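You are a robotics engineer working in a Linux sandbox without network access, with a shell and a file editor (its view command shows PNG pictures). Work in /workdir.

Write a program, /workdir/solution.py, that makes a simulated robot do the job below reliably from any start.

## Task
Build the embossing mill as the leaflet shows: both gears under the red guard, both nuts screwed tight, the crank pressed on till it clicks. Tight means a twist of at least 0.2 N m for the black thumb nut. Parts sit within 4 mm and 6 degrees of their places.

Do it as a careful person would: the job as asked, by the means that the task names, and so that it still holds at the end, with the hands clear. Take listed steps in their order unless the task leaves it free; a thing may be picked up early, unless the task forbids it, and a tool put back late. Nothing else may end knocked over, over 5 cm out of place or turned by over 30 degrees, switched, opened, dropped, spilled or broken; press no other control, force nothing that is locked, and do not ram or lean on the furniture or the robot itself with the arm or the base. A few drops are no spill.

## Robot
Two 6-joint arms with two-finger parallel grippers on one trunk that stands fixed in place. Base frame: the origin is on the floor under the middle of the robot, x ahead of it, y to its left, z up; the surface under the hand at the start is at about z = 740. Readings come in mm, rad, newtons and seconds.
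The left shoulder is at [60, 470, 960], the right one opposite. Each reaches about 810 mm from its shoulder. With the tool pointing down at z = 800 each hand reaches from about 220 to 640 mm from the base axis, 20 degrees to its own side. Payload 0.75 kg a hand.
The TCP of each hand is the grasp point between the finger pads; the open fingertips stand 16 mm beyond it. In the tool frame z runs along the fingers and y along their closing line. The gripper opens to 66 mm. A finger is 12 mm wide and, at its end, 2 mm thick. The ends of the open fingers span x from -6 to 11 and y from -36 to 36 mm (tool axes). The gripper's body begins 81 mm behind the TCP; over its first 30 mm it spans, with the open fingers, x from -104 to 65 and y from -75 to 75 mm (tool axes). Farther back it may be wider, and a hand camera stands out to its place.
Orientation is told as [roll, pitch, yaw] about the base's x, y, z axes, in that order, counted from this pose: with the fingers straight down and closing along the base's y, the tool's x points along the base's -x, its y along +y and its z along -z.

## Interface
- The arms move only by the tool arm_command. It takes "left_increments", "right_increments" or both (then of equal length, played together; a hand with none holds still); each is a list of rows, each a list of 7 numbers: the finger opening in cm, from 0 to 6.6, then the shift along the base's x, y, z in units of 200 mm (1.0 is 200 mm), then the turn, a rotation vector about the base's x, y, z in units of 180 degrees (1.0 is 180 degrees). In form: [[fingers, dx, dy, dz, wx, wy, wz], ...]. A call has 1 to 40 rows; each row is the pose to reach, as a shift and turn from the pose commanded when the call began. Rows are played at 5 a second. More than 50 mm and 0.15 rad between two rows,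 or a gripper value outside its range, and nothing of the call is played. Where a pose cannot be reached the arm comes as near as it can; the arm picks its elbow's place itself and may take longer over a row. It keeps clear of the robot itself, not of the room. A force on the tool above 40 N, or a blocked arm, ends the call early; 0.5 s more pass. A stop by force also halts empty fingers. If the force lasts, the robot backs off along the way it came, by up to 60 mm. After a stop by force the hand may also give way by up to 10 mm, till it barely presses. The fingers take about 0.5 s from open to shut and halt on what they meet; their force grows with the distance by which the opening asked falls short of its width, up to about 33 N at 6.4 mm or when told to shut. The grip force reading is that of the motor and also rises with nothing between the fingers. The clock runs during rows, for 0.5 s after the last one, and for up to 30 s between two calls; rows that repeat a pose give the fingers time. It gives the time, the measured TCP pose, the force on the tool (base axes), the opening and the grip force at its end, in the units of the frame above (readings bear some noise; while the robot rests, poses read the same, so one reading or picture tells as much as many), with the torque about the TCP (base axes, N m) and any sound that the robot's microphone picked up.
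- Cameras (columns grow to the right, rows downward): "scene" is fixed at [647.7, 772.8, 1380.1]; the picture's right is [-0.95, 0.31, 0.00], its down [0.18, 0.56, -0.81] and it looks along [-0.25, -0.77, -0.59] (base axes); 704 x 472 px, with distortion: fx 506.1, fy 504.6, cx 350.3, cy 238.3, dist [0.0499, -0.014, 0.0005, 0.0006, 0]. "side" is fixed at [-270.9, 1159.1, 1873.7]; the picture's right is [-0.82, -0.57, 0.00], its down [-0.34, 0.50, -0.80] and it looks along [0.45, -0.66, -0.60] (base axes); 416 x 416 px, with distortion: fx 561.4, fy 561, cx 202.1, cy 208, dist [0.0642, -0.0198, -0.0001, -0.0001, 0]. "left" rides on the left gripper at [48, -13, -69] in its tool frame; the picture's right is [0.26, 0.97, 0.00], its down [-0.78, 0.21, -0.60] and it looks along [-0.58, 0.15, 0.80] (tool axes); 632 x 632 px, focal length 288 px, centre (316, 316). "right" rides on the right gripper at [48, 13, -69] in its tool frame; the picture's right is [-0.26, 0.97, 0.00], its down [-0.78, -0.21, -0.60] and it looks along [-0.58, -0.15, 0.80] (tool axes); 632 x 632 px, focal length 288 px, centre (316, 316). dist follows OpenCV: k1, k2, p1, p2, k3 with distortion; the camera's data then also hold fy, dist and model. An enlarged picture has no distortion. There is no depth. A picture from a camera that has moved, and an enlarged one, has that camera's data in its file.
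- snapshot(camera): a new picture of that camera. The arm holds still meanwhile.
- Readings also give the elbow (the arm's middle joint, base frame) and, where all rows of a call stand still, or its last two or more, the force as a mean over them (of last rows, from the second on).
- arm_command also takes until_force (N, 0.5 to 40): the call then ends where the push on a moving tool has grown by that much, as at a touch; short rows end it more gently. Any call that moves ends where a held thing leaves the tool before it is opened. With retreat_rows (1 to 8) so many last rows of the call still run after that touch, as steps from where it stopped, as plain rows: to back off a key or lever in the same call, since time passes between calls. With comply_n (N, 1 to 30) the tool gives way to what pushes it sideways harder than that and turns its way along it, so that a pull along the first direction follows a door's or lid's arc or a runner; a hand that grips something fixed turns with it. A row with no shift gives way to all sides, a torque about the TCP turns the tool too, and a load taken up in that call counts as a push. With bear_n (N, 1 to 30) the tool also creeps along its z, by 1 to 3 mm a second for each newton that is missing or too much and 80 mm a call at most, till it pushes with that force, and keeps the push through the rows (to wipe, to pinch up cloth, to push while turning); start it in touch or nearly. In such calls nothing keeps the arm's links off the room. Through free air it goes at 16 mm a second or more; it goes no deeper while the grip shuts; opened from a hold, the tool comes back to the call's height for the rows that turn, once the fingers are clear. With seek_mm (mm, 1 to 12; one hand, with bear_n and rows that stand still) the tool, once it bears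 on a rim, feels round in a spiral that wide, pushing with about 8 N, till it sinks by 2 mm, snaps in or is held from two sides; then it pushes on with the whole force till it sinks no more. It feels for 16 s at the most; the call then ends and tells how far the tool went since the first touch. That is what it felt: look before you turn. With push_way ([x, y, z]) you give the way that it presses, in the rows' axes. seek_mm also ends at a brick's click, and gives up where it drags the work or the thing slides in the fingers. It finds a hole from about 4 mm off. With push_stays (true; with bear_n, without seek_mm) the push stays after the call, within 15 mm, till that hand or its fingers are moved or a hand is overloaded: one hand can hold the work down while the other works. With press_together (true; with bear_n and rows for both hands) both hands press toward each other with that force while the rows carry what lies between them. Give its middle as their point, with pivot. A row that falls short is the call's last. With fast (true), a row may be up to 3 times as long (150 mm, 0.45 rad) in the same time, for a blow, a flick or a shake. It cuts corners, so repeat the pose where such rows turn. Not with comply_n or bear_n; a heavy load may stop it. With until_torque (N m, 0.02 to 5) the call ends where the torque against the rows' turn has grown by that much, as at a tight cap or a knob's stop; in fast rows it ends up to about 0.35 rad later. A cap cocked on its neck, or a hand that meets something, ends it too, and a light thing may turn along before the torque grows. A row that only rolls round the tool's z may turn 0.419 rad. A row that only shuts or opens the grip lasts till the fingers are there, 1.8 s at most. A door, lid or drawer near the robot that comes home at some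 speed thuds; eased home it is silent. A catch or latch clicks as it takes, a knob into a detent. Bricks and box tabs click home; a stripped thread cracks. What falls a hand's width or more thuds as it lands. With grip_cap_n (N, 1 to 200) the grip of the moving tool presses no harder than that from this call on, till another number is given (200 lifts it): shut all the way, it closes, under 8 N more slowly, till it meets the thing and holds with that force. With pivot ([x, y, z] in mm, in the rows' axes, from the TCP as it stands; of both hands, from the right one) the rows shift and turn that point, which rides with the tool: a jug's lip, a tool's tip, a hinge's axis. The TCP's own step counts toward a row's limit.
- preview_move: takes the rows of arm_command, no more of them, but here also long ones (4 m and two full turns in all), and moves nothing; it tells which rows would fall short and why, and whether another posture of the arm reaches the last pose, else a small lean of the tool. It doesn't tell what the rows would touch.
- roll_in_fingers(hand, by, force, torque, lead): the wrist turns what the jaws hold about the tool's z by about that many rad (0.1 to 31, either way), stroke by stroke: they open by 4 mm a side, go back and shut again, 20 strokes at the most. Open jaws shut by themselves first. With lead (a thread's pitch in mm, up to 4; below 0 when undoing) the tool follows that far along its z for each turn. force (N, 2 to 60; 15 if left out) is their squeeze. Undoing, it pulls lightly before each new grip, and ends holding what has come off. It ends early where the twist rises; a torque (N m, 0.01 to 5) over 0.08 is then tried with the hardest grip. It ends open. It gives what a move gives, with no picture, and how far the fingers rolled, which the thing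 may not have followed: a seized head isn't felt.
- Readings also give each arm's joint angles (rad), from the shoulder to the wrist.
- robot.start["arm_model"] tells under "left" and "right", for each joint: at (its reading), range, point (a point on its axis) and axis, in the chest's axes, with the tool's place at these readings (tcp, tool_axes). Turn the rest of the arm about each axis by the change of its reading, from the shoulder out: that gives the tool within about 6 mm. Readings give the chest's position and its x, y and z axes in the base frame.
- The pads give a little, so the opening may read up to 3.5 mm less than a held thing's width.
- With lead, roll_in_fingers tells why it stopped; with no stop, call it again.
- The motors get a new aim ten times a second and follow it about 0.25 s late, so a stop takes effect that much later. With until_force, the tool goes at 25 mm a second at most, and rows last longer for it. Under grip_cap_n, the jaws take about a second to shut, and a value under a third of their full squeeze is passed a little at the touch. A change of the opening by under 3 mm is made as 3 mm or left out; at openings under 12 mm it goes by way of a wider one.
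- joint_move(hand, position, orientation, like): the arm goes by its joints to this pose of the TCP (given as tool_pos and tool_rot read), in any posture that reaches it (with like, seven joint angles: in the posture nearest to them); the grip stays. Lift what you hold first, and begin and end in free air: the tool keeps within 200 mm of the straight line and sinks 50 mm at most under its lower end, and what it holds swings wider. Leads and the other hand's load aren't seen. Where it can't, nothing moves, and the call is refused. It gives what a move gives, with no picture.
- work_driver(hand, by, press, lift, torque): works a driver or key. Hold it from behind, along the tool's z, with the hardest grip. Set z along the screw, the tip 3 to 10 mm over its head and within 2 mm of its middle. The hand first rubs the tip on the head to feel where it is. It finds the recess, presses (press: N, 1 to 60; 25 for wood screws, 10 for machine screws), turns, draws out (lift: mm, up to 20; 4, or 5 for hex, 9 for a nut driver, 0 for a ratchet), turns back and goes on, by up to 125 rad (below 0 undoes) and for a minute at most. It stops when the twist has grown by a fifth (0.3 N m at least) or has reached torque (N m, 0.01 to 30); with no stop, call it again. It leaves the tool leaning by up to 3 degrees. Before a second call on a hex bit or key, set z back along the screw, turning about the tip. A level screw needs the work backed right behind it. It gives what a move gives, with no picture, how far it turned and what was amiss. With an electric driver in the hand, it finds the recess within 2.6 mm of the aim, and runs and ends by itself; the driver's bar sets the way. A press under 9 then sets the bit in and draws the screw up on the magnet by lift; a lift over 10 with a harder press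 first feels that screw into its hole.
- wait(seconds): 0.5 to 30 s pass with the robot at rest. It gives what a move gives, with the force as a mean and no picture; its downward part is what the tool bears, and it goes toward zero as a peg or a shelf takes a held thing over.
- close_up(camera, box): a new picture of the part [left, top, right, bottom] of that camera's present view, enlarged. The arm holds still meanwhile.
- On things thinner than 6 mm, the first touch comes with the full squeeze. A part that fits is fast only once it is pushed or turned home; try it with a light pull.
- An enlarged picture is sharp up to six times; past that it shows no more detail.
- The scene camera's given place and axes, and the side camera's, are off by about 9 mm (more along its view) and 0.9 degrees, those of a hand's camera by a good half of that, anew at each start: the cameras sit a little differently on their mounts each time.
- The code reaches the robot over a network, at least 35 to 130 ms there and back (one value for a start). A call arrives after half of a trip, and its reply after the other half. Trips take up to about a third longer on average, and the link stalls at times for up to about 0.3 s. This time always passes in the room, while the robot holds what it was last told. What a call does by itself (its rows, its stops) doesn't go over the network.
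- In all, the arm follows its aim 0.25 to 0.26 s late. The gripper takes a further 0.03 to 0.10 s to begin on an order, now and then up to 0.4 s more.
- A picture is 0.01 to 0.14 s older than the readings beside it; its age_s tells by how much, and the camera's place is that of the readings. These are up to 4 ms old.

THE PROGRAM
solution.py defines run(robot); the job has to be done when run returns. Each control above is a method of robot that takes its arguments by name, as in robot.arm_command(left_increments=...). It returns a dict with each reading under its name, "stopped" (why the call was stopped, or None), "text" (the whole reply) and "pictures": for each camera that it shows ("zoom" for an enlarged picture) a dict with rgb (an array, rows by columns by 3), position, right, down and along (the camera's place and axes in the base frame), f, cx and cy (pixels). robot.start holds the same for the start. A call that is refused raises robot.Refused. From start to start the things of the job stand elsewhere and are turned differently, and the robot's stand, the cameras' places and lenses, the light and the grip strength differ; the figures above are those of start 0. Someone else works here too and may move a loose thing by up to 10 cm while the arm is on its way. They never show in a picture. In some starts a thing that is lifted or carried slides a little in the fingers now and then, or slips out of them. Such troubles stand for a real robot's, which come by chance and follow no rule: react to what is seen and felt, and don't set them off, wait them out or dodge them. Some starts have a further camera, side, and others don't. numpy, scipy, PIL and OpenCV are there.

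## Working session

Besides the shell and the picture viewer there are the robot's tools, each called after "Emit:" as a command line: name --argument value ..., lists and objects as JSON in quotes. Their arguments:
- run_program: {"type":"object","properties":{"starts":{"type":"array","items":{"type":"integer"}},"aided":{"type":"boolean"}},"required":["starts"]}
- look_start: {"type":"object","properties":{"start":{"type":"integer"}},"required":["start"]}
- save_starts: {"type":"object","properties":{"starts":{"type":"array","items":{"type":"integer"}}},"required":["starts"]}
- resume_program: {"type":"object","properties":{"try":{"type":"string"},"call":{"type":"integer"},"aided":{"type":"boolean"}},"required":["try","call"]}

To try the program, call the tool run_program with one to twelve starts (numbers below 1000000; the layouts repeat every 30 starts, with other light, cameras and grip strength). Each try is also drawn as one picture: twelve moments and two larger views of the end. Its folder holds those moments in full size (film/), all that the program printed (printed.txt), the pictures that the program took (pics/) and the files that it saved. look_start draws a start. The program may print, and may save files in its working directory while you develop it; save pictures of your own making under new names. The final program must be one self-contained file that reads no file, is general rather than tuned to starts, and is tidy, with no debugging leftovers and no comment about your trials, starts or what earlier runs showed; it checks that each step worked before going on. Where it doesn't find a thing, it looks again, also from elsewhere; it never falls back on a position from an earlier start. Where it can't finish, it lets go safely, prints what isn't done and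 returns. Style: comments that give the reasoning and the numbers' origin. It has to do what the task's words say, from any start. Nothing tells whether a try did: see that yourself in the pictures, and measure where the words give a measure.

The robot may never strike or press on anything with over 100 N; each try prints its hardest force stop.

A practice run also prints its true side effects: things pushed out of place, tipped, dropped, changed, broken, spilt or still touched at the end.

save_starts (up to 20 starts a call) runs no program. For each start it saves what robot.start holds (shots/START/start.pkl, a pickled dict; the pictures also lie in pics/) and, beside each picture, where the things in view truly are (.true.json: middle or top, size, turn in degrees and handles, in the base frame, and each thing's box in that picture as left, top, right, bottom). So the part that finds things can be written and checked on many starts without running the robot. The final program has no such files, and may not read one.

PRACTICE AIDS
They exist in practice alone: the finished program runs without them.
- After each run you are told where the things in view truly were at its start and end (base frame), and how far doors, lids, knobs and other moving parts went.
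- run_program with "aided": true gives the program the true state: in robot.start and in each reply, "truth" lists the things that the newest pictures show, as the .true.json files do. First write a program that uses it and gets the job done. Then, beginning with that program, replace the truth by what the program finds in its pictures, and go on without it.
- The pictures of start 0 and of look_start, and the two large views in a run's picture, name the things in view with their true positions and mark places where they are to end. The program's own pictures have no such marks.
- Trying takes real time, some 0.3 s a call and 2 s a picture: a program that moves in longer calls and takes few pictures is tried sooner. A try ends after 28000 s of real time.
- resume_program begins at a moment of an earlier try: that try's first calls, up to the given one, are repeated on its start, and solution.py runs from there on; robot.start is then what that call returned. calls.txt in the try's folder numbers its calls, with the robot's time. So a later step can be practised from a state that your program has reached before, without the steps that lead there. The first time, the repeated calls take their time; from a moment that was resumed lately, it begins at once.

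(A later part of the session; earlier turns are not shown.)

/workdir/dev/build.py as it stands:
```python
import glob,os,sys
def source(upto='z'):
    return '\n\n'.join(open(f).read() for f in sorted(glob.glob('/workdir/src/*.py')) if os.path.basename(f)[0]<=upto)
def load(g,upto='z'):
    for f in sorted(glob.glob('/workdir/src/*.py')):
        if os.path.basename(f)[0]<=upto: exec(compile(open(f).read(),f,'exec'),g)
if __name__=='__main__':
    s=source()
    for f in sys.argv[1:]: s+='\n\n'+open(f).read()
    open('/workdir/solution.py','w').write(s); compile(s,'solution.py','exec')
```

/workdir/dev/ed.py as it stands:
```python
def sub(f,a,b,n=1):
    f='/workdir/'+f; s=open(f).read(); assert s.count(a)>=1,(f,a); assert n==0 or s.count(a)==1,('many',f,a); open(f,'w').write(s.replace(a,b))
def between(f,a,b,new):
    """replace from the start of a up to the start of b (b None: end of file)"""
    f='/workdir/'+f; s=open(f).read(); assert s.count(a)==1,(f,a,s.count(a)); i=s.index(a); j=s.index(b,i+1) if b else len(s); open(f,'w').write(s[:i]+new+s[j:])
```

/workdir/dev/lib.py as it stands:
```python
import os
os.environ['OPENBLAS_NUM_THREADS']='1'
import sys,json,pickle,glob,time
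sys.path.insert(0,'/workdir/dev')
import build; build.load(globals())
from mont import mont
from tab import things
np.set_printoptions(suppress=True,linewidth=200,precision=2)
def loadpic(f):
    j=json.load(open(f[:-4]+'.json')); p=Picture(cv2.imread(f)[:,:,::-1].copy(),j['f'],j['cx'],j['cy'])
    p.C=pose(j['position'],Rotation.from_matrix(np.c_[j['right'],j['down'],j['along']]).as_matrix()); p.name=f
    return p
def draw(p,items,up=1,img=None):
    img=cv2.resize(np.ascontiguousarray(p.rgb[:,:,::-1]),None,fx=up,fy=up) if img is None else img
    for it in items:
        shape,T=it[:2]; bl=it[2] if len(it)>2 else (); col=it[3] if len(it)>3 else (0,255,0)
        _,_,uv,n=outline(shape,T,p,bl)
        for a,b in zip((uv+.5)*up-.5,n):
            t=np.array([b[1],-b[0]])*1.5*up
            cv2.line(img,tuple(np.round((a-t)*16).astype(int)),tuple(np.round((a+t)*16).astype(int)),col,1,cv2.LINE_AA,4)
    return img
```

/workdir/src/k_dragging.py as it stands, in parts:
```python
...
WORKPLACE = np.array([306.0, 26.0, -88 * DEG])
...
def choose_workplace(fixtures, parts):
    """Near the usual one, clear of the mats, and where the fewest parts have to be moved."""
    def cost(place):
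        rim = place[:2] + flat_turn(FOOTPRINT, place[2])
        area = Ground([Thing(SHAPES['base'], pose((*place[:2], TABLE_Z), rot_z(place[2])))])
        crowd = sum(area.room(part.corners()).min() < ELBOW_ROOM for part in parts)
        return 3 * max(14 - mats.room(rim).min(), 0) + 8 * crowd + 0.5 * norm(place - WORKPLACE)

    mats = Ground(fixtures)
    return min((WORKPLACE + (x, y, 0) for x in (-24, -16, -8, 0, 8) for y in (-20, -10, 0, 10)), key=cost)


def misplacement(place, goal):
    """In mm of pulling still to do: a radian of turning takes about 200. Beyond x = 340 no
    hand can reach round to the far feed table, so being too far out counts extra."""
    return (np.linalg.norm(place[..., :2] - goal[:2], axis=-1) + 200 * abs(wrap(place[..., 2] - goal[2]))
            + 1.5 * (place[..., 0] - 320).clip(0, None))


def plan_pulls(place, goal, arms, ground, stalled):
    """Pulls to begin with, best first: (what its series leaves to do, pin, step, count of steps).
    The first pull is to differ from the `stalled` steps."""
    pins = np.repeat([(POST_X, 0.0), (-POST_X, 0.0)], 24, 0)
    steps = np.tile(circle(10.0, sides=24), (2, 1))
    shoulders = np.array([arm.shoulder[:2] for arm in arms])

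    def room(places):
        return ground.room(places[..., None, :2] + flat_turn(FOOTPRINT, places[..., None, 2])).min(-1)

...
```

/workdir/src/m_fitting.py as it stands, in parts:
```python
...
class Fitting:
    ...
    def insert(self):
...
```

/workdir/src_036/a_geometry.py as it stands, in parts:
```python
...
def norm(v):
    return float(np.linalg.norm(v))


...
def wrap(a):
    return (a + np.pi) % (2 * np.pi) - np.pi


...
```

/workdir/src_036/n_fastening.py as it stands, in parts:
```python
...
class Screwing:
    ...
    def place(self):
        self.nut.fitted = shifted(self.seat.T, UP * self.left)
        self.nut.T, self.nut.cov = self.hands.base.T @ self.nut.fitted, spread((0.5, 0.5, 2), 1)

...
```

```bash
cd /workdir && cat src/o_job.py
```

```text
# ----------------------------------------------------------------------------------------
# The job: look round, slide the base into reach, then follow the leaflet step by step.
# ----------------------------------------------------------------------------------------

# For the left hand, mirrored for the right: x, y, z, the lean outward and the turn. Between
# them they show each point of that side of the table twice, clear of the fingers.
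LOOKOUTS = ((300, 140, 1040, 0.5, 1.6), (480, 220, 1100, 0.5, 1.6), (480, 380, 1100, 0.0, -1.2), (300, 300, 1100, 0.0, -0.4))
# What is kept free round the mill, in its frame: room for the hands, and more at the crank's end.
WORK_SPACE = Shape([box((-110, 150), (-100, 100), (0, 8))], (), 20.0)


class Job(Hands):
    def __init__(self, robot):
        super().__init__(robot)
        self.seats = leaflet()
        self.base.lost = True
        self.workplace = None
        self.pulls = 0
        self.clues = []             # where parts were lost
        self.setbacks = (Setback, robot.Refused, ValueError)       # the last: a fit or path with no solution
        self.shaken = 0             # setbacks in a row that have left the busy hand wherever it was

    def keep_free(self):
        """The work space, and the straight way to it for as long as the base stands elsewhere."""
        here = self.calibration.place
        on_the_way = [here + np.r_[self.workplace[:2] - here[:2], 0] * t for t in np.linspace(0, 1, 5)]
        return ([Thing(WORK_SPACE, self.calibration.base(self.workplace))]
                + [Thing(self.base.shape, self.calibration.base(place)) for place in on_the_way])

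    # --- finding things ---

    def lookouts(self, arms):
        """Takes the cameras over the whole table, and yields the arm at each stop."""
        for arm in arms:
            for x, y, z, lean, turn in LOOKOUTS:
                x, y = np.add((x, -arm.sign * y), self.chance.uniform(-10, 10, 2))
                heading = np.arctan2(y - arm.shoulder[1], x - arm.shoulder[0])
                arm.opening = FULL_GAP
                self.travel(arm, pose((x, y, z), rot_z(heading) @ rot_y(-lean) @ rot_z(-arm.sign * turn - heading) @ DOWN))
                yield arm

    def find_base(self):
        known = self.base in self.things
        nearby = self.tour(self.base.centre(), 280, 2 * known)
        for arm in itertools.chain(nearby, self.lookouts(self.arms)):
            if known and self.see_base(arm, 0.5):
                break
            middle = TopView(whole_view(arm)).base_middle(self.loose_parts())
            if middle is not None:
                self.calibration.restart(middle)
                self.place_mill()
                if self.see_base(arm, 0.5):
                    break
        else:
            raise Setback('the base is not to be seen')
        self.base.lost = False
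        self.things = self.others(self.base) + [self.base]

    def calibrate(self):
        """Three different views of the base bring each arm's error from 20 mm down to about 2."""
        for arm in sorted(self.arms, key=lambda arm: arm is not self.busy):
            if sum(self.see_base(arm) for _ in self.tour(self.base.centre(), 270, 3, [arm])) < 2:
                self.base.lost = True
                raise Setback('the base is not where it was')
        return True

    def missing(self):
        names = [thing.kind.name for thing in self.things if thing.kind]
        wanted = [seat.kind.name for seat in self.seats]
        return {name: wanted.count(name) - names.count(name) for name in wanted}

    def search(self, least=0):
        """Looks for the parts whose place isn't known: where they were lost, all over the table,
        and then closely at whatever is still in doubt. It makes `least` stops in any case."""
        survey = Survey(self.things, self.missing())
        clues, self.clues = self.clues, []
        stops = [self.tour(np.r_[clue[:2], MAT_Z], 260, 3) for clue in clues]
        stops.append(self.lookouts(sorted(self.arms, key=lambda arm: arm is not self.busy)))
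        stops.append(arm for point in itertools.islice(iter(survey.puzzle, None), 5) for arm in self.tour(np.array(point), 230, 2))
        for arm in itertools.chain(*stops):
            survey.add(whole_view(arm))
            if len(survey.tops) > 1:
                survey.identify()
            note('SURVEY', len(survey.spots), len(survey.findings), [kind.name for kind in survey.open_kinds()], survey=survey)
            if not survey.open_kinds() and len(survey.tops) >= least:
                break
        note('FOUND', *[f'\n      {f.kind.name} {f.centre()} up {f.T[2, :3] * 10} {np.array(f.scores) * 100}' for f in survey.result()])
        self.things += [Thing(found.shape, found.T, found.kind, found.cov + spread(1.5, 0.5)) for found in survey.result()]
        return survey

    def look_round(self):
        """Maps the whole table: the parts, and the mats and the leaflet, which can shift as well."""
        self.clues = []
        survey = self.search(2 * len(LOOKOUTS))
        self.things = [thing for thing in self.things if thing.kind]
        fixtures = survey.fixtures(self.things)
        self.things += fixtures
        if self.workplace is None:
            self.workplace = choose_workplace(fixtures, self.loose_parts())
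        note('FIXTURES', *[f.corners()[:4, :2].ravel() for f in fixtures], self.workplace)
        return True

    # --- setbacks ---

    def free_hand(self):
        """After a setback: puts down what is still held, and takes the hand out of the way."""
        arm = self.busy
        if arm:
            arm.resistance = np.zeros(3)
            arm.rest()
        if arm and arm.held and arm.gap > EMPTY_GAP and self.shaken > 3:
            self.set_down(arm)
        elif arm and arm.held and arm.gap > EMPTY_GAP:
            self.set_aside(arm, self.keep_free())
        elif arm:
            if arm.held:
                self.clues.append(apply(arm.tool(), (0, 0, TIP_Z)))
                self.things, arm.held = self.others(arm.held), None
            if arm.opening == 0:
                arm.grip(min(arm.gap + 12, FULL_GAP))
            if arm.tool()[2, 3] < TABLE_Z + 170:
                self.withdraw(arm)
        self.shaken = 0

    def take_stock(self):
        if self.shaken:
            self.free_hand()
        if self.base.lost:
            self.find_base()
        for thing in [thing for thing in self.things if thing.lost]:
            self.clues.append(thing.centre())
            self.things.remove(thing)
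        if self.clues:
            self.search()

    def persist(self, action, tries):
        """Repeats an action till it tells that it is done, putting things right after each setback."""
        reason = 'it takes too many moves'
        for _ in range(tries):
            try:
                self.take_stock()
                if action():
                    return
            except self.setbacks as setback:
                note('SETBACK', setback, trace=True)
                reason, self.shaken = str(setback), self.shaken + 1
        raise Setback(reason)

    # --- sliding the base ---

    def clear_away(self, parts):
        """Takes the first of these parts that can be moved to a free spot. False if none can."""
        for part in parts:
            step = plan(self.arms, part, None, self.base.T, self.things, self.keep_free())
            if step:
                note('CLEAR', part.kind.name, step.cost, step.arm.name, step.goal[:3, 3])
                self.pick(step.arm, part, step.grip)
                self.put_down(step.arm, step.goal)
                return True
        return False

    def slide_base(self):
        """One pull, or one part out of the way. True once the base stands well enough."""
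        crowd = self.neighbours(Thing(self.base.shape, self.calibration.base(self.workplace)), ELBOW_ROOM)
        if self.clear_away(crowd + [other for part in crowd for other in self.neighbours(part, 40)]):
            return False
        left = misplacement(self.calibration.place, self.workplace)
        note('PLACE', self.calibration.place * (1, 1, 1 / DEG), left)
        if left < 35 + 3 * self.pulls:
            return True
        series = plan_pulls(self.calibration.place, self.workplace, self.arms, Ground(self.others(self.base)), self.stalled)
        note('SERIES', series[:1])
        if not series or series[0][0] > 45:
            if self.clear_away([part for area in self.keep_free()[1:] for part in self.neighbours(area, 35)]):
                return False
        self.pulls += 1
        if not any(self.pull(pin, step, count) for _, pin, step, count in series):
            raise Setback('the base cannot be pulled into reach')
        return False

    # --- the leaflet's steps ---

    def choose_step(self, seat, parts):
        """(step, part): the cheapest next move toward filling a seat, which may be to clear away
        a part that is in the fingers' way or, failing all else, a shove."""
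        def offer(step, part, more=0.0):
            options.extend([(step.cost + more, step, part)] if step else [])

        def cheapest():
            return min((cost for cost, _, _ in options), default=np.inf)

        options, keep_free = [], self.keep_free()
        for part in parts:
            offer(plan(self.arms, part, seat, self.base.T, self.things, keep_free), part)
        for part in parts if cheapest() > 2 * REGRIP + 1 else ():
            hindrances = self.hindrances(part)
            for other in dict.fromkeys(hindrances + self.neighbours(part, 50)):
                first = plan(self.arms, other, None, self.base.T, self.things, keep_free)
                then = first and plan(self.arms, part, seat, self.base.T, self.others(other), keep_free)
                offer(first, other, 1 + then.cost if then else 12 if other in hindrances else 80)
        for part in parts if cheapest() > 10 else ():
            if min(pick_costs(arm, part, self.fixed_things()).min() for arm in self.arms) < 1:
                continue        # it is within easy reach as it is
            shove, unhindered = plan_shove(self.arms, part, self.things), plan_shove(self.arms, part, self.fixed_things())
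            then = shove and plan(self.arms, shove.result(part), seat, self.base.T, self.others(part), keep_free)
            offer(shove, part, min(then.cost, 20) if then else 20)
            for other in self.loose_parts():
                if unhindered and other is not part and unhindered.meets(part, other):
                    ahead = [unhindered.result(part, times) for times in (0.5, 1, 1.5, 2)]
                    offer(plan(self.arms, other, None, self.base.T, self.things, keep_free + ahead), other, 15)
        if not options:
            self.things = self.fixed_things()
            self.look_round()
            raise Setback('no grip reaches the part')
        return min(options, key=lambda option: option[0])[1:]

    def sits(self, arm, seat, thing):
        """Whether a part is in its seat, by one picture; None if it doesn't show there."""
        goal, way = self.base.T @ thing.fitted, self.base.T[:3, :3] @ seat.way
        thing.T, thing.cov = goal, spread(0.5, 1)
        thing.cov[:3, :3] += np.outer(way, way) * (2 + seat.early / 2) ** 2
        swings = seat.kind.name == 'crank'      # round the roller, and a little on it
        thing.cov[3:, 3:] += np.outer(way, way) * (15 * DEG * swings) ** 2
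        if self.see(arm, thing, 4, seat.kind.seated) is None:
            return None
        seen = inv(self.base.T) @ thing.T
        off = seen[:3, 3] - seat.T[:3, 3]
        off[2] -= np.clip(off[2], -2.5, 0)      # it cannot be too low: pictures tell distances least well
        along = np.clip(off @ seat.way, *seat.run)
        note('SITS', off, seat.kind.angle(seat.T, seen) / DEG)
        # Three quarters of the 4 mm and 6 degrees that are allowed; the rest is for measuring.
        if norm(off - along * seat.way) > 3 or seat.kind.angle(seat.T, seen) > (4.5 + 4 * swings) * DEG:
            return False
        thing.fitted = pose(seat.T[:3, 3] + along * seat.way, seen[:3, :3] if swings else thing.fitted[:3, :3])
        return True

    def check_seat(self, seat):
        """Looks, from elsewhere too if need be, whether a part sits. If not, it is loose again."""
        thing, seen = seat.thing, []
        for arm in itertools.chain([self.busy], self.tour(thing.centre(), 190, 3)):
            self.check_base(arm)
            verdict = self.sits(arm, seat, thing)
            if verdict:
                return self.place_mill()
            seen += [] if verdict is None else [thing.T]
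            if len(seen) == 2:
                break
        seat.thing, seat.done, thing.fitted, thing.lost = None, False, None, not seen
        thing.T = seen[-1] if seen else thing.T
        raise Setback('it does not sit in its place')

    def fit(self, arm, seat, goal):
        thing = arm.held
        for each in self.arms:
            each.clicks = 0
        seat.failed.append((self.base.T @ goal @ inv(arm.hold))[:3, :3])     # it only counts if there is a next time
        fitting = Fitting(self, arm, seat, goal)
        try:
            fitting.insert()
        except Setback as setback:
            note('FIT', setback)
            if arm.gap > EMPTY_GAP:     # if it has slipped out instead, it may have fallen into place
                fitting.back_out()
                raise
        seat.thing, thing.fitted = thing, goal
        if seat.kind.name == 'nut' and arm.gap > EMPTY_GAP:
            arm.held = None
            return self.screw(arm, seat, fitting.height, True)
        if any(seat.run):
            thing.fitted = shifted(seat.T, seat.way * np.clip(fitting.height, *seat.run))
        self.let_go(arm)
        self.withdraw(arm, 30 + seat.rise)
        self.place_mill()
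        self.check_seat(seat)
        seat.done = not any(seat.run)

    def screw(self, arm, seat, left, gripped):
        Screwing(self, arm, seat, left).screw(gripped)
        self.withdraw(arm)
        self.check_seat(seat)
        seat.done = True

    def fasten(self, seat):
        """For a part that is in place but not yet fast, or not yet checked."""
        if seat.kind.name == 'crank':
            press_crank(self, seat)
            seat.thing.fitted = pose(seat.T[:3, 3] - 5 * seat.way, seat.thing.fitted[:3, :3])
            self.park()
            next(self.tour(seat.thing.centre(), 190, 1), None)
        self.check_seat(seat)
        if seat.kind.name == 'nut':
            above = by_the_tips(seat.thing.centre() + 30 * UP, DOWN)
            arm = min(self.arms, key=lambda arm: strain(arm, above[None])[0])
            arm.opening = NUT_OPENING
            self.travel(arm, above)
            self.check_base(arm)
            arm.settle(shifted(above, -30 * UP), 2.5)
            self.screw(arm, seat, seat.thing.fitted[2, 3] - seat.T[2, 3], False)
        seat.done = True

    def bring(self, seat, parts):
        """One move toward having one of these parts in the seat."""
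        step, part = self.choose_step(seat, parts)
        note('PLAN', part.kind.name, step.cost, step.arm.name, getattr(step, 'final', 'SHOVE'), part.centre(), step.move if isinstance(step, Shove) else step.goal[:3, 3])
        if isinstance(step, Shove):
            return self.shove(part, step)
        self.pick(step.arm, part, step.grip)
        return self.fit(step.arm, seat, step.goal) if step.final else self.put_down(step.arm, step.goal)

    def fill(self, seat):
        """One move toward having this step of the leaflet done. True once it is."""
        parts = [part for part in self.loose_parts() if part.kind is seat.kind]
        if seat.thing:
            self.fasten(seat)
        elif misplacement(self.calibration.place, self.workplace) > 100 + 3 * self.pulls:
            self.slide_base()
        elif seat.foot and all(np.isinf(seat_costs(arm, seat, self.base.T, self.fixed_things())[0].min()) for arm in self.arms):
            self.pulls = 0
            self.slide_base()
        elif parts:
            self.bring(seat, parts)
        else:
            self.search()
            raise Setback('the part was not found')
        return seat.done

    def inspect(self):
        """A last look at the outer parts, which later steps may have knocked."""
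        unseen = [seat for seat in self.seats if seat.kind.name in ('plate', 'nut', 'guard', 'table', 'crank')]
        for arm in self.tour(self.base.centre(), 230, 3):
            self.check_base(arm)
            unseen = [seat for seat in unseen if not self.sits(arm, seat, seat.thing)]
            self.place_mill()
            if not unseen:
                break
        for seat in unseen:
            seat.done = False
        return True

    def build(self):
        for arm in self.arms:
            find_mount(arm, View(arm, self.robot.start['pictures'][arm.name]))
            if arm.tool()[1, 3] > SHELF[1] - 50:        # up and back first, to pass the shelf
                arm.swing([raised(arm.q, 0.3)])
            arm.jump(self.parking(arm))
        self.persist(self.calibrate, 4)
        self.persist(self.look_round, 3)
        checkpoint(self, 'surveyed')
        self.persist(self.slide_base, 40)
        checkpoint(self, 'dragged')
        self.assemble()

    def assemble(self):
        for inspected in (False, True):
            for seat in self.seats:
                if not seat.done:
                    self.persist(lambda: self.fill(seat), 25)
                    checkpoint(self, seat.kind.name)
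            if not inspected:
                self.persist(self.inspect, 3)

    def leave(self):
        """Lets go of what is still held, and takes the hands clear."""
        for _ in range(6):
            try:
                if self.shaken:
                    self.free_hand()
                return self.park()
            except self.setbacks:
                self.shaken += 1


def run(robot):
    job = Job(robot)
    try:
        job.build()
        print('The embossing mill is built.')
    except job.setbacks as setback:
        undone = ', '.join(seat.kind.name for seat in job.seats if not seat.done)
        print(f'Stopped, because {setback}. Not done: {undone}.')
    finally:
        job.leave()
```

```bash
cd /workdir && cat src/k_shoving.py && cat dev/lg.sh
```

```text
# ----------------------------------------------------------------------------------------
# A part may lie so that no grip reaches it. The shut fingertips can still bear on its top, from
# any side, and shove it nearer: they grip better than the table does. Their push far outweighs
# the part, so the friction centres right under them, and it follows them without turning.
# ----------------------------------------------------------------------------------------

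SHOVE_N = 8.0


class Shove:
    """The tool's pose as it bears on the part, and its move from there."""

    def __init__(self, cost, arm, start, move):
        self.cost, self.arm, self.start, self.move = cost, arm, start, move

    def result(self, thing, times=1.0):
        return Thing(thing.shape, shifted(thing.T, self.move * times), thing.kind)

    def meets(self, thing, other):
        """Whether the hand or the shoved thing would come nearer to the other than to the table."""
        points = np.vstack([apply(self.start, hand_points(0)), apply(thing.T, thing.shape.skin) + 6 * UP])
        points = np.vstack([points + self.move * t for t in (0, 0.5, 1)])
        return clearance(points, np.zeros(len(points)), [other]) < clearance(points, np.zeros(len(points)), [])


def bearing_points(thing):
    """A few points of its top that lie 8 mm, or else 4, within a face that is about level."""
    low, high = thing.corners().min(0) - 4, thing.corners().max(0) + 4
    cells = np.mgrid[low[0]:high[0]:2, low[1]:high[1]:2, low[2]:high[2]:0.5].transpose(1, 2, 3, 0)
    inside = np.array([thing.shape.distance(apply(inv(thing.T), row.reshape(-1, 3))) < 0 for row in cells])
    tops = cells[:, :, 0].copy()
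    tops[..., 2] = heights = (cells[..., 2] * inside.reshape(cells.shape[:3])).max(2)
    for mm in (8, 4):
        rise = cv2.morphologyEx(heights, cv2.MORPH_GRADIENT, np.ones((mm + 1, mm + 1)))
        points = tops[(rise < mm + 0.6) & (heights > 0)]
        if len(points):
            outer = points[(points[:, :2] @ circle(1.0, sides=6).T).argmax(0)]
            return np.vstack([outer, points[np.linalg.norm(points - points.mean(0), axis=1).argmin()]])
    return []


def overreach(arm, tools, shifts):
    """For each shift, by how many mm the best of these poses is too far with the shoulder at its stop."""
    tools = tools[-tools[:, 2, 2] > np.cos(58 * DEG)]
    wrists = tools[:, :3, 3] - HAND_LENGTH * tools[:, :3, 2] - arm.shoulder + shifts[..., None, :]
    elbow = rot_y(arm.high[1] - 0.1) @ UPPER_ARM
    span = np.hypot(np.hypot(wrists[..., 0], wrists[..., 1]) - elbow[0], wrists[..., 2] - elbow[2])
    return span.min(-1, initial=FOREARM + 200) - FOREARM


def slides(arms, thing, things):
    """The straight moves that the part is free to make, those first that lead on to easy reach."""
    points = apply(thing.T, thing.shape.skin[::4])
    shifts = np.insert(np.indices((61, 61)).transpose(1, 2, 0) * 6.0 - 180, 2, 0, 2)
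    # A mat's edge stops it, unless it lies partly on that mat already; even then it climbs badly.
    under = [other for other in things if not other.kind and (Ground([other]).room(points) == 0).mean() > 0.2]
    ground, mats = Ground([other for other in things if other not in under]), Ground(under)
    crowded = np.array([(6 - ground.room(row[:, None] + points)).clip(0, None).sum(1) for row in shifts])
    borne = np.array([(mats.room(row[:, None] + points) == 0).mean(1) for row in shifts])
    distance = np.min([np.linalg.norm(thing.centre() + shifts - arm.shoulder, axis=2) for arm in arms], 0)
    free = (crowded <= crowded[30, 30] * 1.1) & (distance < distance[30, 30] + 15) & on_table(thing.centre() + shifts, things)
    short = np.min([[overreach(arm, thing.T @ thing.kind.grips, row) for row in shifts] for arm in arms], 0)
    shelf = (thing.centre() + shifts - SHELF + 100)[..., :2].min(2).clip(0, None)        # where the palm lacks room
    here = best = np.where(free, short.clip(-60, None) / 6 + distance / 15 + shelf / 10, np.inf)
    for _ in range(50):         # the best that can be had from each place on, at 1 for 100 mm of way
        best = np.where(free, np.minimum(best, cv2.erode(best, np.ones((3, 3))) + 0.06), np.inf)
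    moves = []
    for way in circle(1.0, sides=36):
        doubt, climb = sum(3 * np.exp(4 * (way @ other[:2] - 1)) for other in thing.balked), 0.0
        for cells in range(1, 24):
            at = tuple((30 + cells * way).round().astype(int))
            if not free[at]:
                break
            climb = max(climb, borne[at] - borne[30, 30])
            if cells % 4 == 3 and best[at] < best[30, 30] - 0.02 * cells:
                moves.append((best[at] + here[at] / 10 + doubt + 3 * climb, shifts[at]))
    return [move for _, move in sorted(moves, key=lambda pair: pair[0])]


def plan_shove(arms, thing, things):
    """The most promising shove that a hand can make, or None."""
    others, hands = [other for other in things if other is not thing], []
    for arm in arms:
        heading = np.arctan2(*(thing.centre() - arm.shoulder)[1::-1])
        turns = [rot_z(heading + side) @ rot_y(-tilt) @ rot_z(roll * np.pi / 2) @ DOWN
                 for tilt, side, roll in itertools.product((0.2, 0.5, 0.7, 0.83, 0.95), (-0.4, 0, 0.4), range(4))]
        tools = np.reshape([by_the_tips(point + R @ (np.sign(R[2].round(2)) * (4.5, 1, 0)), R)      # on their lower edge
                            for point in bearing_points(thing) for R in turns], (-1, 4, 4))
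        hands += [(cost, arm, T) for cost, T in zip(lifting(arm, tools), tools)
                  if cost < np.inf and hand_clearance(shifted(T, UP * 5), 0, others + [thing]) > 3]
    hands = sorted(hands, key=lambda hand: hand[0])[:30]
    for move in slides(arms, thing, others)[:60]:
        for cost, arm, T in hands:
            if (lifting(arm, shifted(T, move)[None])[0] < cost + 1.5
                    and all(hand_clearance(shifted(T, d + UP * 4), 0, others) > 3 for d in (UP * 40, move / 3, move * 2 / 3, move))):
                return Shove(REGRIP + cost, arm, T, move)
    return None
#!/bin/bash
# short story of runs
for r in "$@"; do echo "== $r"; grep -E "SETBACK|SAID|EXC|NARROW|SURPRISE|^[0-9]+ FIT|CLEAR|END" $r/log.txt | sed -E 's/\(the readings are from after the stop\)//; s/; the commanded pose is now the measured one//; s/ +/ /g; s/SAID arm_command//; s/stopped in row [0-9]+ //' | grep -v "torque grew" | cut -c1-150 | awk '{k=$0; sub(/^[0-9]+ /,"",k); if(k==p){n++}else{if(n)print "   x" n+1; n=0; print}; p=k} END{if(n)print "   x" n+1}'; grep CHECKPOINT $r/log.txt | awk '{printf "%s:%s@%d ",$3,$1,$4} END{print "cpu",$6,"MB",$8}'; done
```

```bash
cd /workdir && cat dev/tab.py dev/wp2.py dev/off.py; ls shots | wc -l; ls dev; grep -h FIXTURES runs/03[5-7]*/log.txt | cut -c1-260 | head -30
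```

```text
import json,glob,pickle,collections
def things(s):
    out={}
    for f in glob.glob(f'/workdir/shots/{s}/pics/*.true.json'):
        for t in json.load(open(f))['things']:
            out[(t['name'],tuple(t['centre']))]=t
    return sorted(out.values(),key=lambda t:t['name'])
if __name__=='__main__':
    by=collections.defaultdict(list)
    keys=set()
    for s in range(30):
        for t in things(s):
            by[t['name']].append((s,t)); keys|=set(t)
    print(keys)
    for n,l in by.items():
        print(n,l[0][1]['size'],len(l))
        print('  '+' | '.join(f"{s}:{int(t['centre'][0])},{int(t['centre'][1])},{int(t['centre'][2])} y{int(t['yaw'])}"+(f" t{t['tilt']}" if t['tilt'] else '') for s,t in l))
    for s in range(30):
        d=pickle.load(open(f'/workdir/shots/{s}/start.pkl','rb'))
        print(s,d['left_tool_pos'],d['left_tool_rot'],d['right_tool_pos'],d['right_tool_rot'],d['chest position'],list(d['pictures']))
exec(open('/workdir/dev/off.py').read())
job=load_ck('runs/037_start183',337)
seats=leaflet(); print([np.round(a.mount[:3,3]) for a in job.arms])
for x in (270,280,290,300,310):
  for ang in (-85,):
    B=pose((x,10,TABLE_Z),rot_z(ang*DEG)); things=[Thing(SHAPES['base'],B,KINDS['base'])]+[Thing(s.kind.shape,B@s.T,s.kind) for s in seats[:13]]
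    s=seats[13]
    for a in job.arms[:1]:
        c,g=seat_costs(a,s,B,things); seen=set(); 
        for k in np.argsort(c):
            T=B@g[k]@s.kind.grips[k]; key=(s.kind.widths[k],tuple(np.round(T[:3,2],1)))
            if key in seen: continue
            seen.add(key)
            L=[B@s.leaning(sd)@g[k]@s.kind.grips[k] for sd in s.sides]
            print(x,a.name,round(c[k],2),s.kind.widths[k],np.round(T[:3,2],2),np.round(T[:3,0],1),np.round((inv(B)@T)[1,3]),[np.round(apply(l,a.mount[:3,3])) for l in L],[round(hand_clearance(l,50,[]),1) for l in L])
            if len(seen)==3: break
# offline access to a run: checkpoints and views
exec(open('/workdir/dev/lib.py').read())
def note(*a,**k): pass
class Refused(Exception): pass
class FakeRobot:
    Refused=RuntimeError
def load_ck(run,call):
    robot=FakeRobot(); robot.start=pickle.load(open(f'{run}/start.pkl','rb'))
    class L(pickle.Unpickler):
        def persistent_load(s,p): return robot if p=='robot' else {'kind':KINDS,'shape':SHAPES,'class':globals()}[p.split()[0]][p.split()[1]]
    return L(open(f'{run}/ck_{call}.pkl','rb')).load()
def cks(run): return [(int(l.split()[0]),l.split()[2]) for l in open(f'{run}/log.txt') if 'CHECKPOINT' in l]
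_V={}
def views(run):
    if run not in _V:
        V=[json.loads(l) for l in open(f'{run}/views.txt')]
        files=sorted(glob.glob(f'{run}/pics/*.json'),key=lambda f:int(os.path.basename(f).split('_')[0]))
        files=[f for f in files if not os.path.basename(f).startswith('000')]; V=V[len(V)-len(files):]; out={}
        for v,f in zip(V,files): v['file']=f[:-5]+'.png'; out[v['c']]=v
        _V[run]=out
    return _V[run]
def load_view(run,job,call):
    v=views(run)[call]; arm=job.arms[v['arm']=='right']; w=View.__new__(View)
    Picture.__init__(w,cv2.imread(v['file'])[:,:,::-1].copy(),v['f'],v['centre'][0]+.5,v['centre'][1]+.5)
    arm.errors=np.array(v['errors']); arm.mount=np.array(v['mount']); w.arm,w.gap,w.q=arm,v['gap'],np.array(v['q']); arm.q=w.q; arm.gap=w.gap
    return w
30
__pycache__
build.py
cal1.py
cal2.py
cal3.py
cal4.py
cal5.py
cal6.py
cal7.py
cal8.py
col0.py
cover.py
ed.py
ekf1.py
fb.py
fb2.py
fb3.py
ff.py
ff2.py
fitshape.py
fl.py
fl2.py
fn.py
fp.py
fp2.py
hj1.py
k_shoving_push.txt
k_shoving_turn.txt
kin.py
lg.sh
lib.py
lint.py
mock.py
mont.py
nz.py
off.py
ortho.py
pl1.py
pl2.py
resume.json
ro1.py
ro2.py
sh1.py
sh2.py
sh3.py
st1.py
sv.py
sv1.py
sv10.py
sv11.py
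sv2.py
sv3.py
sv4.py
sv5.py
sv6.py
sv7.py
sv8.py
sv9.py
t1.py
t2.py
t3.py
tab.py
tb1.py
tb2.py
ti1.py
wp1.py
wp2.py
x_asm1.py
x_cal.py
x_common.py
x_crank.py
x_drag.py
x_fetch.py
x_fetch2.py
x_force.py
x_full.py
x_noise.py
x_step.py
x_survey.py
x_tip.py
108 FIXTURES [ 344.5 -411.4  595.9 -479.3  663.9 -227.3  412.5 -159.4] [405.7 396.1 409.7 137.8 667.5 141.8 663.5 400.1] [609.0 269.0 659.0 269.0 659.0 347.0 609.0 347.0] [ 717.0 -307.0  745.0 -307.0  745.0  123.0  717.0  123.0] [305.0  20.0  -1.6] 
91 FIXTURES [359.0 393.0 359.0 131.0 619.0 131.0 619.0 393.0] [ 369.6 -194.2  373.7 -455.7  632.9 -451.6  628.7 -190.1] [ 779.0 -265.0  819.0 -265.0  819.0  113.0  779.0  113.0] [563.0 229.0 607.0 229.0 607.0 375.0 563.0 375.0] [ 665.0 -265.0  691.0 -265.0  69
98 FIXTURES [ 375.2 -428.0  633.5 -461.3  667.0 -201.5  408.8 -168.2] [418.3 393.2 431.4 132.1 693.3 145.2 680.3 406.3] [629.0 241.0 683.0 241.0 683.0 355.0 629.0 355.0] [ 725.0  209.0  725.0 -217.0  751.0 -217.0  751.0  209.0] [305.0  10.0  -1.6] 
101 FIXTURES [405.0 141.0 665.0 141.0 665.0 403.0 405.0 403.0] [ 416.1 -415.5  677.1 -418.5  680.1 -156.2  419.1 -153.2] [607.2 382.8 610.6 236.3 656.2 237.3 652.8 383.9] [ 701.0  135.0  701.0 -289.0  731.0 -289.0  731.0  135.0] [305.0  20.0  -1.6] 
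87 FIXTURES [365.0 135.0 625.0 135.0 625.0 393.0 365.0 393.0] [ 366.2 -196.6  372.4 -458.0  632.5 -451.8  626.4 -190.5] [ 769.2  110.1  783.6 -258.2  831.1 -256.3  816.7  112.0] [571.0 259.0 611.0 259.0 611.0 377.0 571.0 377.0] [ 659.0  151.0  659.0 -273.0  68
128 FIXTURES [407.0 135.0 669.0 135.0 669.0 399.0 407.0 399.0] [ 433.0 -169.0  433.0 -431.0  693.0 -431.0  693.0 -169.0] [610.2 376.7 615.6 225.6 665.8 227.3 660.4 378.4] [ 723.0  231.0  723.0 -201.0  749.0 -201.0  749.0  231.0] [305.0  20.0  -1.6] 
79 FIXTURES [ 400.4 -421.9  656.1 -460.0  694.7 -201.0  439.0 -162.9] [409.3 134.6 669.4 118.8 685.3 382.1 425.3 397.9] [622.7 222.2 666.6 220.3 672.8 366.2 628.9 368.1] [ 715.0  203.0  715.0 -221.0  743.0 -221.0  743.0  203.0] [305.0  20.0  -1.6] 
87 FIXTURES [ 433.3 -469.6  693.7 -492.6  716.6 -233.0  456.2 -210.0] [461.0  83.0 721.0  83.0 721.0 345.0 461.0 345.0] [667.0 179.0 715.0 179.0 715.0 325.0 667.0 325.0] [ 749.0 -249.0  775.0 -249.0  775.0  175.0  749.0  175.0] [305.0  20.0  -1.6] 
130 FIXTURES [ 399.2 -262.0  405.9 -523.0  665.3 -516.3  658.6 -255.3] [395.1  41.9 656.4  31.5 666.9 294.6 405.6 305.1] [604.7 169.1 651.3 166.2 658.0 274.1 611.4 277.0] [ 711.0 -253.0  739.0 -253.0  739.0  173.0  711.0  173.0] [305.0  20.0  -1.6] 
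107 FIXTURES [ 367.4 -412.1  612.7 -500.7  701.8 -253.8  456.5 -165.2] [407.0  93.0 667.0  93.0 667.0 357.0 407.0 357.0] [610.4 336.9 613.1 190.3 658.5 191.1 655.7 337.7] [ 725.0 -261.0  751.0 -261.0  751.0  165.0  725.0  165.0] [289.0  20.0  -1.6] 
139 FIXTURES [ 344.1 -411.2  595.1 -479.7  663.7 -228.2  412.7 -159.7] [404.8 394.8 409.5 135.9 667.5 140.6 662.8 399.6] [609.0 233.0 653.0 233.0 653.0 349.0 609.0 349.0] [ 717.0 -309.0  743.0 -309.0  743.0  121.0  717.0  121.0] [305.0  20.0  -1.6] 
92 FIXTURES [ 373.7 -428.4  630.8 -462.7  665.4 -202.9  408.4 -168.6] [419.5 392.9 432.0 131.9 692.3 144.3 679.9 405.3] [625.9 386.8 630.9 239.7 684.9 241.5 679.8 388.6] [ 723.0 -219.0  751.0 -219.0  751.0  207.0  723.0  207.0] [305.0  10.0  -1.6] 
93 FIXTURES [405.0 141.0 665.0 141.0 665.0 401.0 405.0 401.0] [ 419.0 -417.0  679.0 -417.0  679.0 -155.0  419.0 -155.0] [611.0 235.0 655.0 235.0 655.0 383.0 611.0 383.0] [ 703.0 -291.0  733.0 -291.0  733.0  133.0  703.0  133.0] [305.0  20.0  -1.6] 
105 FIXTURES [407.0 399.0 407.0 137.0 671.0 137.0 671.0 399.0] [ 431.6 -427.9  690.9 -431.0  694.0 -169.0  434.8 -165.9] [609.1 378.2 615.6 227.2 667.7 229.4 661.2 380.4] [ 723.0 -201.0  749.0 -201.0  749.0  231.0  723.0  231.0] [305.0  20.0  -1.6] 
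82 FIXTURES [ 400.7 -421.7  656.2 -459.7  694.6 -201.3  439.2 -163.3] [408.7 134.8 668.6 118.1 685.6 381.8 425.7 398.6] [620.3 244.1 667.2 240.0 678.0 366.1 631.1 370.1] [ 715.0 -221.0  743.0 -221.0  743.0  203.0  715.0  203.0] [305.0  20.0  -1.6] 
91 FIXTURES [ 433.3 -470.8  693.4 -493.7  716.5 -232.9  456.4 -210.0] [463.0 345.0 463.0  83.0 723.0  83.0 723.0 345.0] [667.0 177.0 717.0 177.0 717.0 323.0 667.0 323.0] [ 751.0 -249.0  775.0 -249.0  775.0  173.0  751.0  173.0] [305.0  20.0  -1.6] 
88 FIXTURES [ 387.4 -171.8  410.5 -433.6  669.6 -410.8  646.6 -149.0] [411.0 133.0 671.0 133.0 671.0 393.0 411.0 393.0] [614.2 372.8 617.2 224.3 670.5 225.4 667.5 373.9] [ 699.0 -347.0  723.0 -347.0  723.0   81.0  699.0   81.0] [305.0  20.0  -1.6] 
95 FIXTURES [411.0 139.0 669.0 139.0 669.0 399.0 411.0 399.0] [ 413.0 -398.5  672.3 -425.8  699.9 -163.1  440.7 -135.8] [615.0 233.0 665.0 233.0 665.0 345.0 615.0 345.0] [ 717.0 -145.0  747.0 -145.0  747.0  285.0  717.0  285.0] [305.0  20.0  -1.6] 
86 FIXTURES [ 383.3 -449.4  641.2 -474.9  666.8 -215.8  408.9 -190.4] [405.0 131.0 665.0 131.0 665.0 393.0 405.0 393.0] [609.0 287.0 653.0 287.0 653.0 369.0 609.0 369.0] [ 693.0 -167.0  721.0 -167.0  721.0  257.0  693.0  257.0] [305.0  10.0  -1.6] 
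109 FIXTURES [ 367.7 -412.3  614.2 -500.7  702.8 -253.5  456.3 -165.1] [405.3 354.3 408.6  91.8 670.2  95.1 666.9 357.5] [610.9 336.9 613.2 188.7 658.7 189.4 656.5 337.6] [ 725.0 -261.0  751.0 -261.0  751.0  165.0  725.0  165.0] [289.0  20.0  -1.6] 
146 FIXTURES [ 345.0 -411.1  596.3 -479.3  664.5 -227.7  413.2 -159.5] [405.9 399.4 408.3 138.3 667.3 140.7 664.9 401.7] [608.7 384.9 611.6 234.8 656.9 235.6 654.1 385.7] [ 719.0 -307.0  745.0 -307.0  745.0  121.0  719.0  121.0] [300.0  28.0  -1.5] 
94 FIXTURES [ 374.3 -426.7  631.6 -460.5  665.8 -200.8  408.5 -167.0] [419.0 394.0 431.4 133.2 692.4 145.6 680.0 406.4] [625.7 346.7 632.9 239.7 686.5 243.3 679.4 350.3] [ 723.0 -217.0  751.0 -217.0  751.0  209.0  723.0  209.0] [284.0  18.0  -1.5] 
103 FIXTURES [405.0 141.0 665.0 141.0 665.0 403.0 405.0 403.0] [ 419.0 -417.0  679.0 -417.0  679.0 -155.0  419.0 -155.0] [608.4 384.8 611.6 236.3 656.2 237.2 653.0 385.8] [ 701.0 -291.0  731.0 -291.0  731.0  135.0  701.0  135.0] [300.0  28.0  -1.5] 
105 FIXTURES [401.3 401.6 405.7 138.7 667.3 143.1 662.9 406.0] [ 437.0 -423.0  695.0 -423.0  695.0 -163.0  437.0 -163.0] [605.3 384.6 611.6 233.5 663.8 235.7 657.5 386.8] [ 725.0 -193.0  749.0 -193.0  749.0  237.0  725.0  237.0] [300.0  28.0  -1.5] 
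93 FIXTURES [ 433.0 -470.8  694.3 -493.5  717.0 -232.6  455.7 -209.8] [461.0  83.0 721.0  83.0 721.0 345.0 461.0 345.0] [667.0 179.0 715.0 179.0 715.0 325.0 667.0 325.0] [ 751.0 -249.0  775.0 -249.0  775.0  175.0  751.0  175.0] [284.0  28.0  -1.5] 
552 FIXTURES [ 751.0 -249.0  775.0 -249.0  775.0  175.0  751.0  175.0] [284.0  28.0  -1.5] 
87 FIXTURES [ 386.5 -172.1  409.0 -434.6  668.6 -412.3  646.1 -149.8] [411.0 131.0 671.0 131.0 671.0 391.0 411.0 391.0] [617.0 223.0 665.0 223.0 665.0 371.0 617.0 371.0] [ 699.0 -349.0  723.0 -349.0  723.0   79.0  699.0   79.0] [300.0  28.0  -1.5] 
93 FIXTURES [411.0 399.0 411.0 139.0 671.0 139.0 671.0 399.0] [ 412.6 -398.5  670.8 -426.2  698.8 -164.9  440.6 -137.2] [615.0 233.0 667.0 233.0 667.0 345.0 615.0 345.0] [ 717.0 -147.0  747.0 -147.0  747.0  285.0  717.0  285.0] [300.0  28.0  -1.5] 
158 FIXTURES [ 382.7 -539.9  640.2 -561.9  662.4 -301.8  404.9 -279.8] [411.0  41.0 673.0  41.0 673.0 303.0 411.0 303.0] [615.0 133.0 661.0 133.0 661.0 283.0 615.0 283.0] [ 695.0 -357.0  721.0 -357.0  721.0   73.0  695.0   73.0] [300.0  28.0  -1.5] 
83 FIXTURES [ 383.6 -449.8  642.0 -475.1  667.3 -215.6  409.0 -190.4] [405.0 131.0 665.0 131.0 665.0 393.0 405.0 393.0] [608.2 287.2 653.2 284.4 658.4 368.4 613.4 371.2] [ 693.0 -167.0  721.0 -167.0  721.0  257.0  693.0  257.0] [300.0  28.0  -1.5] 
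```

```bash
cd /workdir && python3 - <<'E'
import sys; sys.path.insert(0,'/workdir/dev')
from ed import *
sub('src/k_dragging.py',"""        return 3 * max(14 - mats.room(rim).min(), 0) + 8 * crowd + 0.5 * norm(place - WORKPLACE)
""","""        return 3 * max(14 - mats.room(rim).min(), 0) + 8 * crowd + 0.5 * misplacement(place, WORKPLACE)
""")
sub('src/k_dragging.py',"for x in (-24, -16, -8, 0, 8) for y in (-20, -10, 0, 10))","for x in (-16, -8, 0, 8) for y in (-20, -10, 0, 10, 20))")
between('src/k_dragging.py','def misplacement','def plan_pulls','''def misplacement(place, goal):
    """In mm of pulling still to do: a radian of turning takes about 200. Beyond x = 340 no hand
    can reach round to the far feed table, and short of 280 the robot's stand is in the way of
    the near one, so straying toward either counts extra."""
    return (np.linalg.norm(place[..., :2] - goal[:2], axis=-1) + 200 * abs(wrap(place[..., 2] - goal[2]))
            + 1.5 * (abs(place[..., 0] - 309) - 11).clip(0, None))


''')
E
sed -n 28,50p src/k_dragging.py; cat dev/ed.py; python3 dev/build.py dev/x_full.py && python3 dev/lint.py; grep -h PLACE runs/035*/log.txt | head -60
```

```text
    heading = place[..., 2] + turn
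    return np.concatenate([at - flat_turn(pin, heading), heading[..., None]], -1)


def choose_workplace(fixtures, parts):
    """Near the usual one, clear of the mats, and where the fewest parts have to be moved."""
    def cost(place):
        rim = place[:2] + flat_turn(FOOTPRINT, place[2])
        area = Ground([Thing(SHAPES['base'], pose((*place[:2], TABLE_Z), rot_z(place[2])))])
        crowd = sum(area.room(part.corners()).min() < ELBOW_ROOM for part in parts)
        return 3 * max(14 - mats.room(rim).min(), 0) + 8 * crowd + 0.5 * misplacement(place, WORKPLACE)

    mats = Ground(fixtures)
    return min((WORKPLACE + (x, y, 0) for x in (-16, -8, 0, 8) for y in (-20, -10, 0, 10, 20)), key=cost)


def misplacement(place, goal):
    """In mm of pulling still to do: a radian of turning takes about 200. Beyond x = 340 no hand
    can reach round to the far feed table, and short of 280 the robot's stand is in the way of
    the near one, so straying toward either counts extra."""
    return (np.linalg.norm(place[..., :2] - goal[:2], axis=-1) + 200 * abs(wrap(place[..., 2] - goal[2]))
            + 1.5 * (abs(place[..., 0] - 309) - 11).clip(0, None))

def sub(f,a,b,n=1):
    f='/workdir/'+f; s=open(f).read(); assert s.count(a)>=1,(f,a); assert n==0 or s.count(a)==1,('many',f,a); open(f,'w').write(s.replace(a,b))
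def between(f,a,b,new):
    """replace from the start of a up to the start of b (b None: end of file)"""
    f='/workdir/'+f; s=open(f).read(); assert s.count(a)==1,(f,a,s.count(a)); i=s.index(a); j=s.index(b,i+1) if b else len(s); open(f,'w').write(s[:i]+new+s[j:])
undefined set()
unknown attrs set()
unused {'SURVEYS'} {'persistent_load', 'persistent_id'}
123 PLACE [ 485.6   -8.1 -118.6] 282.62 
139 PLACE [403.1  30.8 -84.4] 118.18 
152 PLACE [373.2  29.2 -69.0] 142.02 
167 PLACE [331.2   8.3 -90.7] 31.21 
91 PLACE [484.7 -18.3  90.6] 808.19 
110 PLACE [356.3   7.3 148.6] 475.03 
121 PLACE [334.1  40.3 154.5] 445.34 
140 PLACE [354.9 -64.3 208.0] 306.13 
158 PLACE [287.3  14.5 250.4] 86.63 
171 PLACE [323.9 -15.3 270.7] 34.17 
116 PLACE [460.7  20.2  40.1] 610.27 
131 PLACE [414.8  21.7  22.7] 503.81 
144 PLACE [379.4 -41.7   1.8] 411.17 
159 PLACE [396.8  -8.4 -17.7] 346.07 
178 PLACE [321.4 -53.3 -63.2] 158.88 
193 PLACE [327.4   1.4 -76.8] 69.94 
206 PLACE [304.8  -3.4 -88.5] 18.55 
101 PLACE [471.5 -28.9 -65.0] 260.78 
116 PLACE [442.2 -20.4 -50.2] 281.88 
127 PLACE [419.7   6.1 -49.5] 256.81 
144 PLACE [335.6   5.0 -92.6] 43.36 
102 PLACE [416.0  11.3  56.4] 622.48 
120 PLACE [325.7  15.4  20.3] 406.31 
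137 PLACE [ 316.3 -101.8  -28.1] 338.26 
154 PLACE [336.2  -6.1 -57.0] 155.86 
170 PLACE [370.7 -27.0 -57.5] 194.24 
183 PLACE [323.6 -75.9 -90.6] 99.8 
199 PLACE [313.8 -37.4 -85.9] 72.32 
212 PLACE [313.2 -37.2 -86.1] 71.54 
224 PLACE [309.5 -40.0 -88.4] 65.66 
238 PLACE [305.7 -26.3 -89.0] 49.83 
145 PLACE [560.8 -34.2  80.0] 854.88 
166 PLACE [443.4 -31.0  23.8] 544.62 
184 PLACE [397.4  26.3   4.1] 420.98 
199 PLACE [333.2 -28.4 -22.4] 291.96 
215 PLACE [394.7   1.8 -46.6] 242.85 
232 PLACE [316.0   2.9 -86.7] 31.67 
94 PLACE [ 546.6  -13.5 -108.5] 308.37 
109 PLACE [ 485.5  -37.9 -133.4] 341.12 
128 PLACE [373.3 -13.4 -78.0] 117.91 
140 PLACE [364.8 -13.2 -73.4] 126.37 
153 PLACE [350.0  -2.5 -79.1] 88.37 
164 PLACE [332.5  12.1 -86.4] 41.32 
119 PLACE [ 631.5 -110.8    1.0] 669.34 
134 PLACE [565.5 -92.1 -12.8] 553.21 
149 PLACE [497.6 -73.4 -31.1] 419.76 
169 PLACE [376.8 -82.5 -92.3] 133.25 
183 PLACE [350.0 -65.0 -80.4] 129.68 
194 PLACE [338.9 -50.2 -85.3] 94.28 
205 PLACE [339.2 -49.3 -85.4] 93.55 
217 PLACE [331.2 -60.7 -90.7] 87.15 
232 PLACE [320.2  -5.1 -84.2] 49.55 
179 PLACE [ 450.3 -120.4 -106.5] 259.57 
196 PLACE [370.4 -90.1 -72.3] 189.79 
207 PLACE [368.3 -86.1 -71.6] 187.85 
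221 PLACE [367.0 -86.2 -70.3] 191.56 
232 PLACE [362.8 -84.6 -68.1] 196.0 
248 PLACE [317.7 -60.9 -88.3] 87.74 
259 PLACE [317.5 -57.9 -88.7] 83.57 
271 PLACE [312.3 -56.5 -91.1] 80.87 
```

```bash
cd /workdir && cp -r src src_038 && rm -rf runs/03[0-6]*/pics
```

```text
(no output)
```

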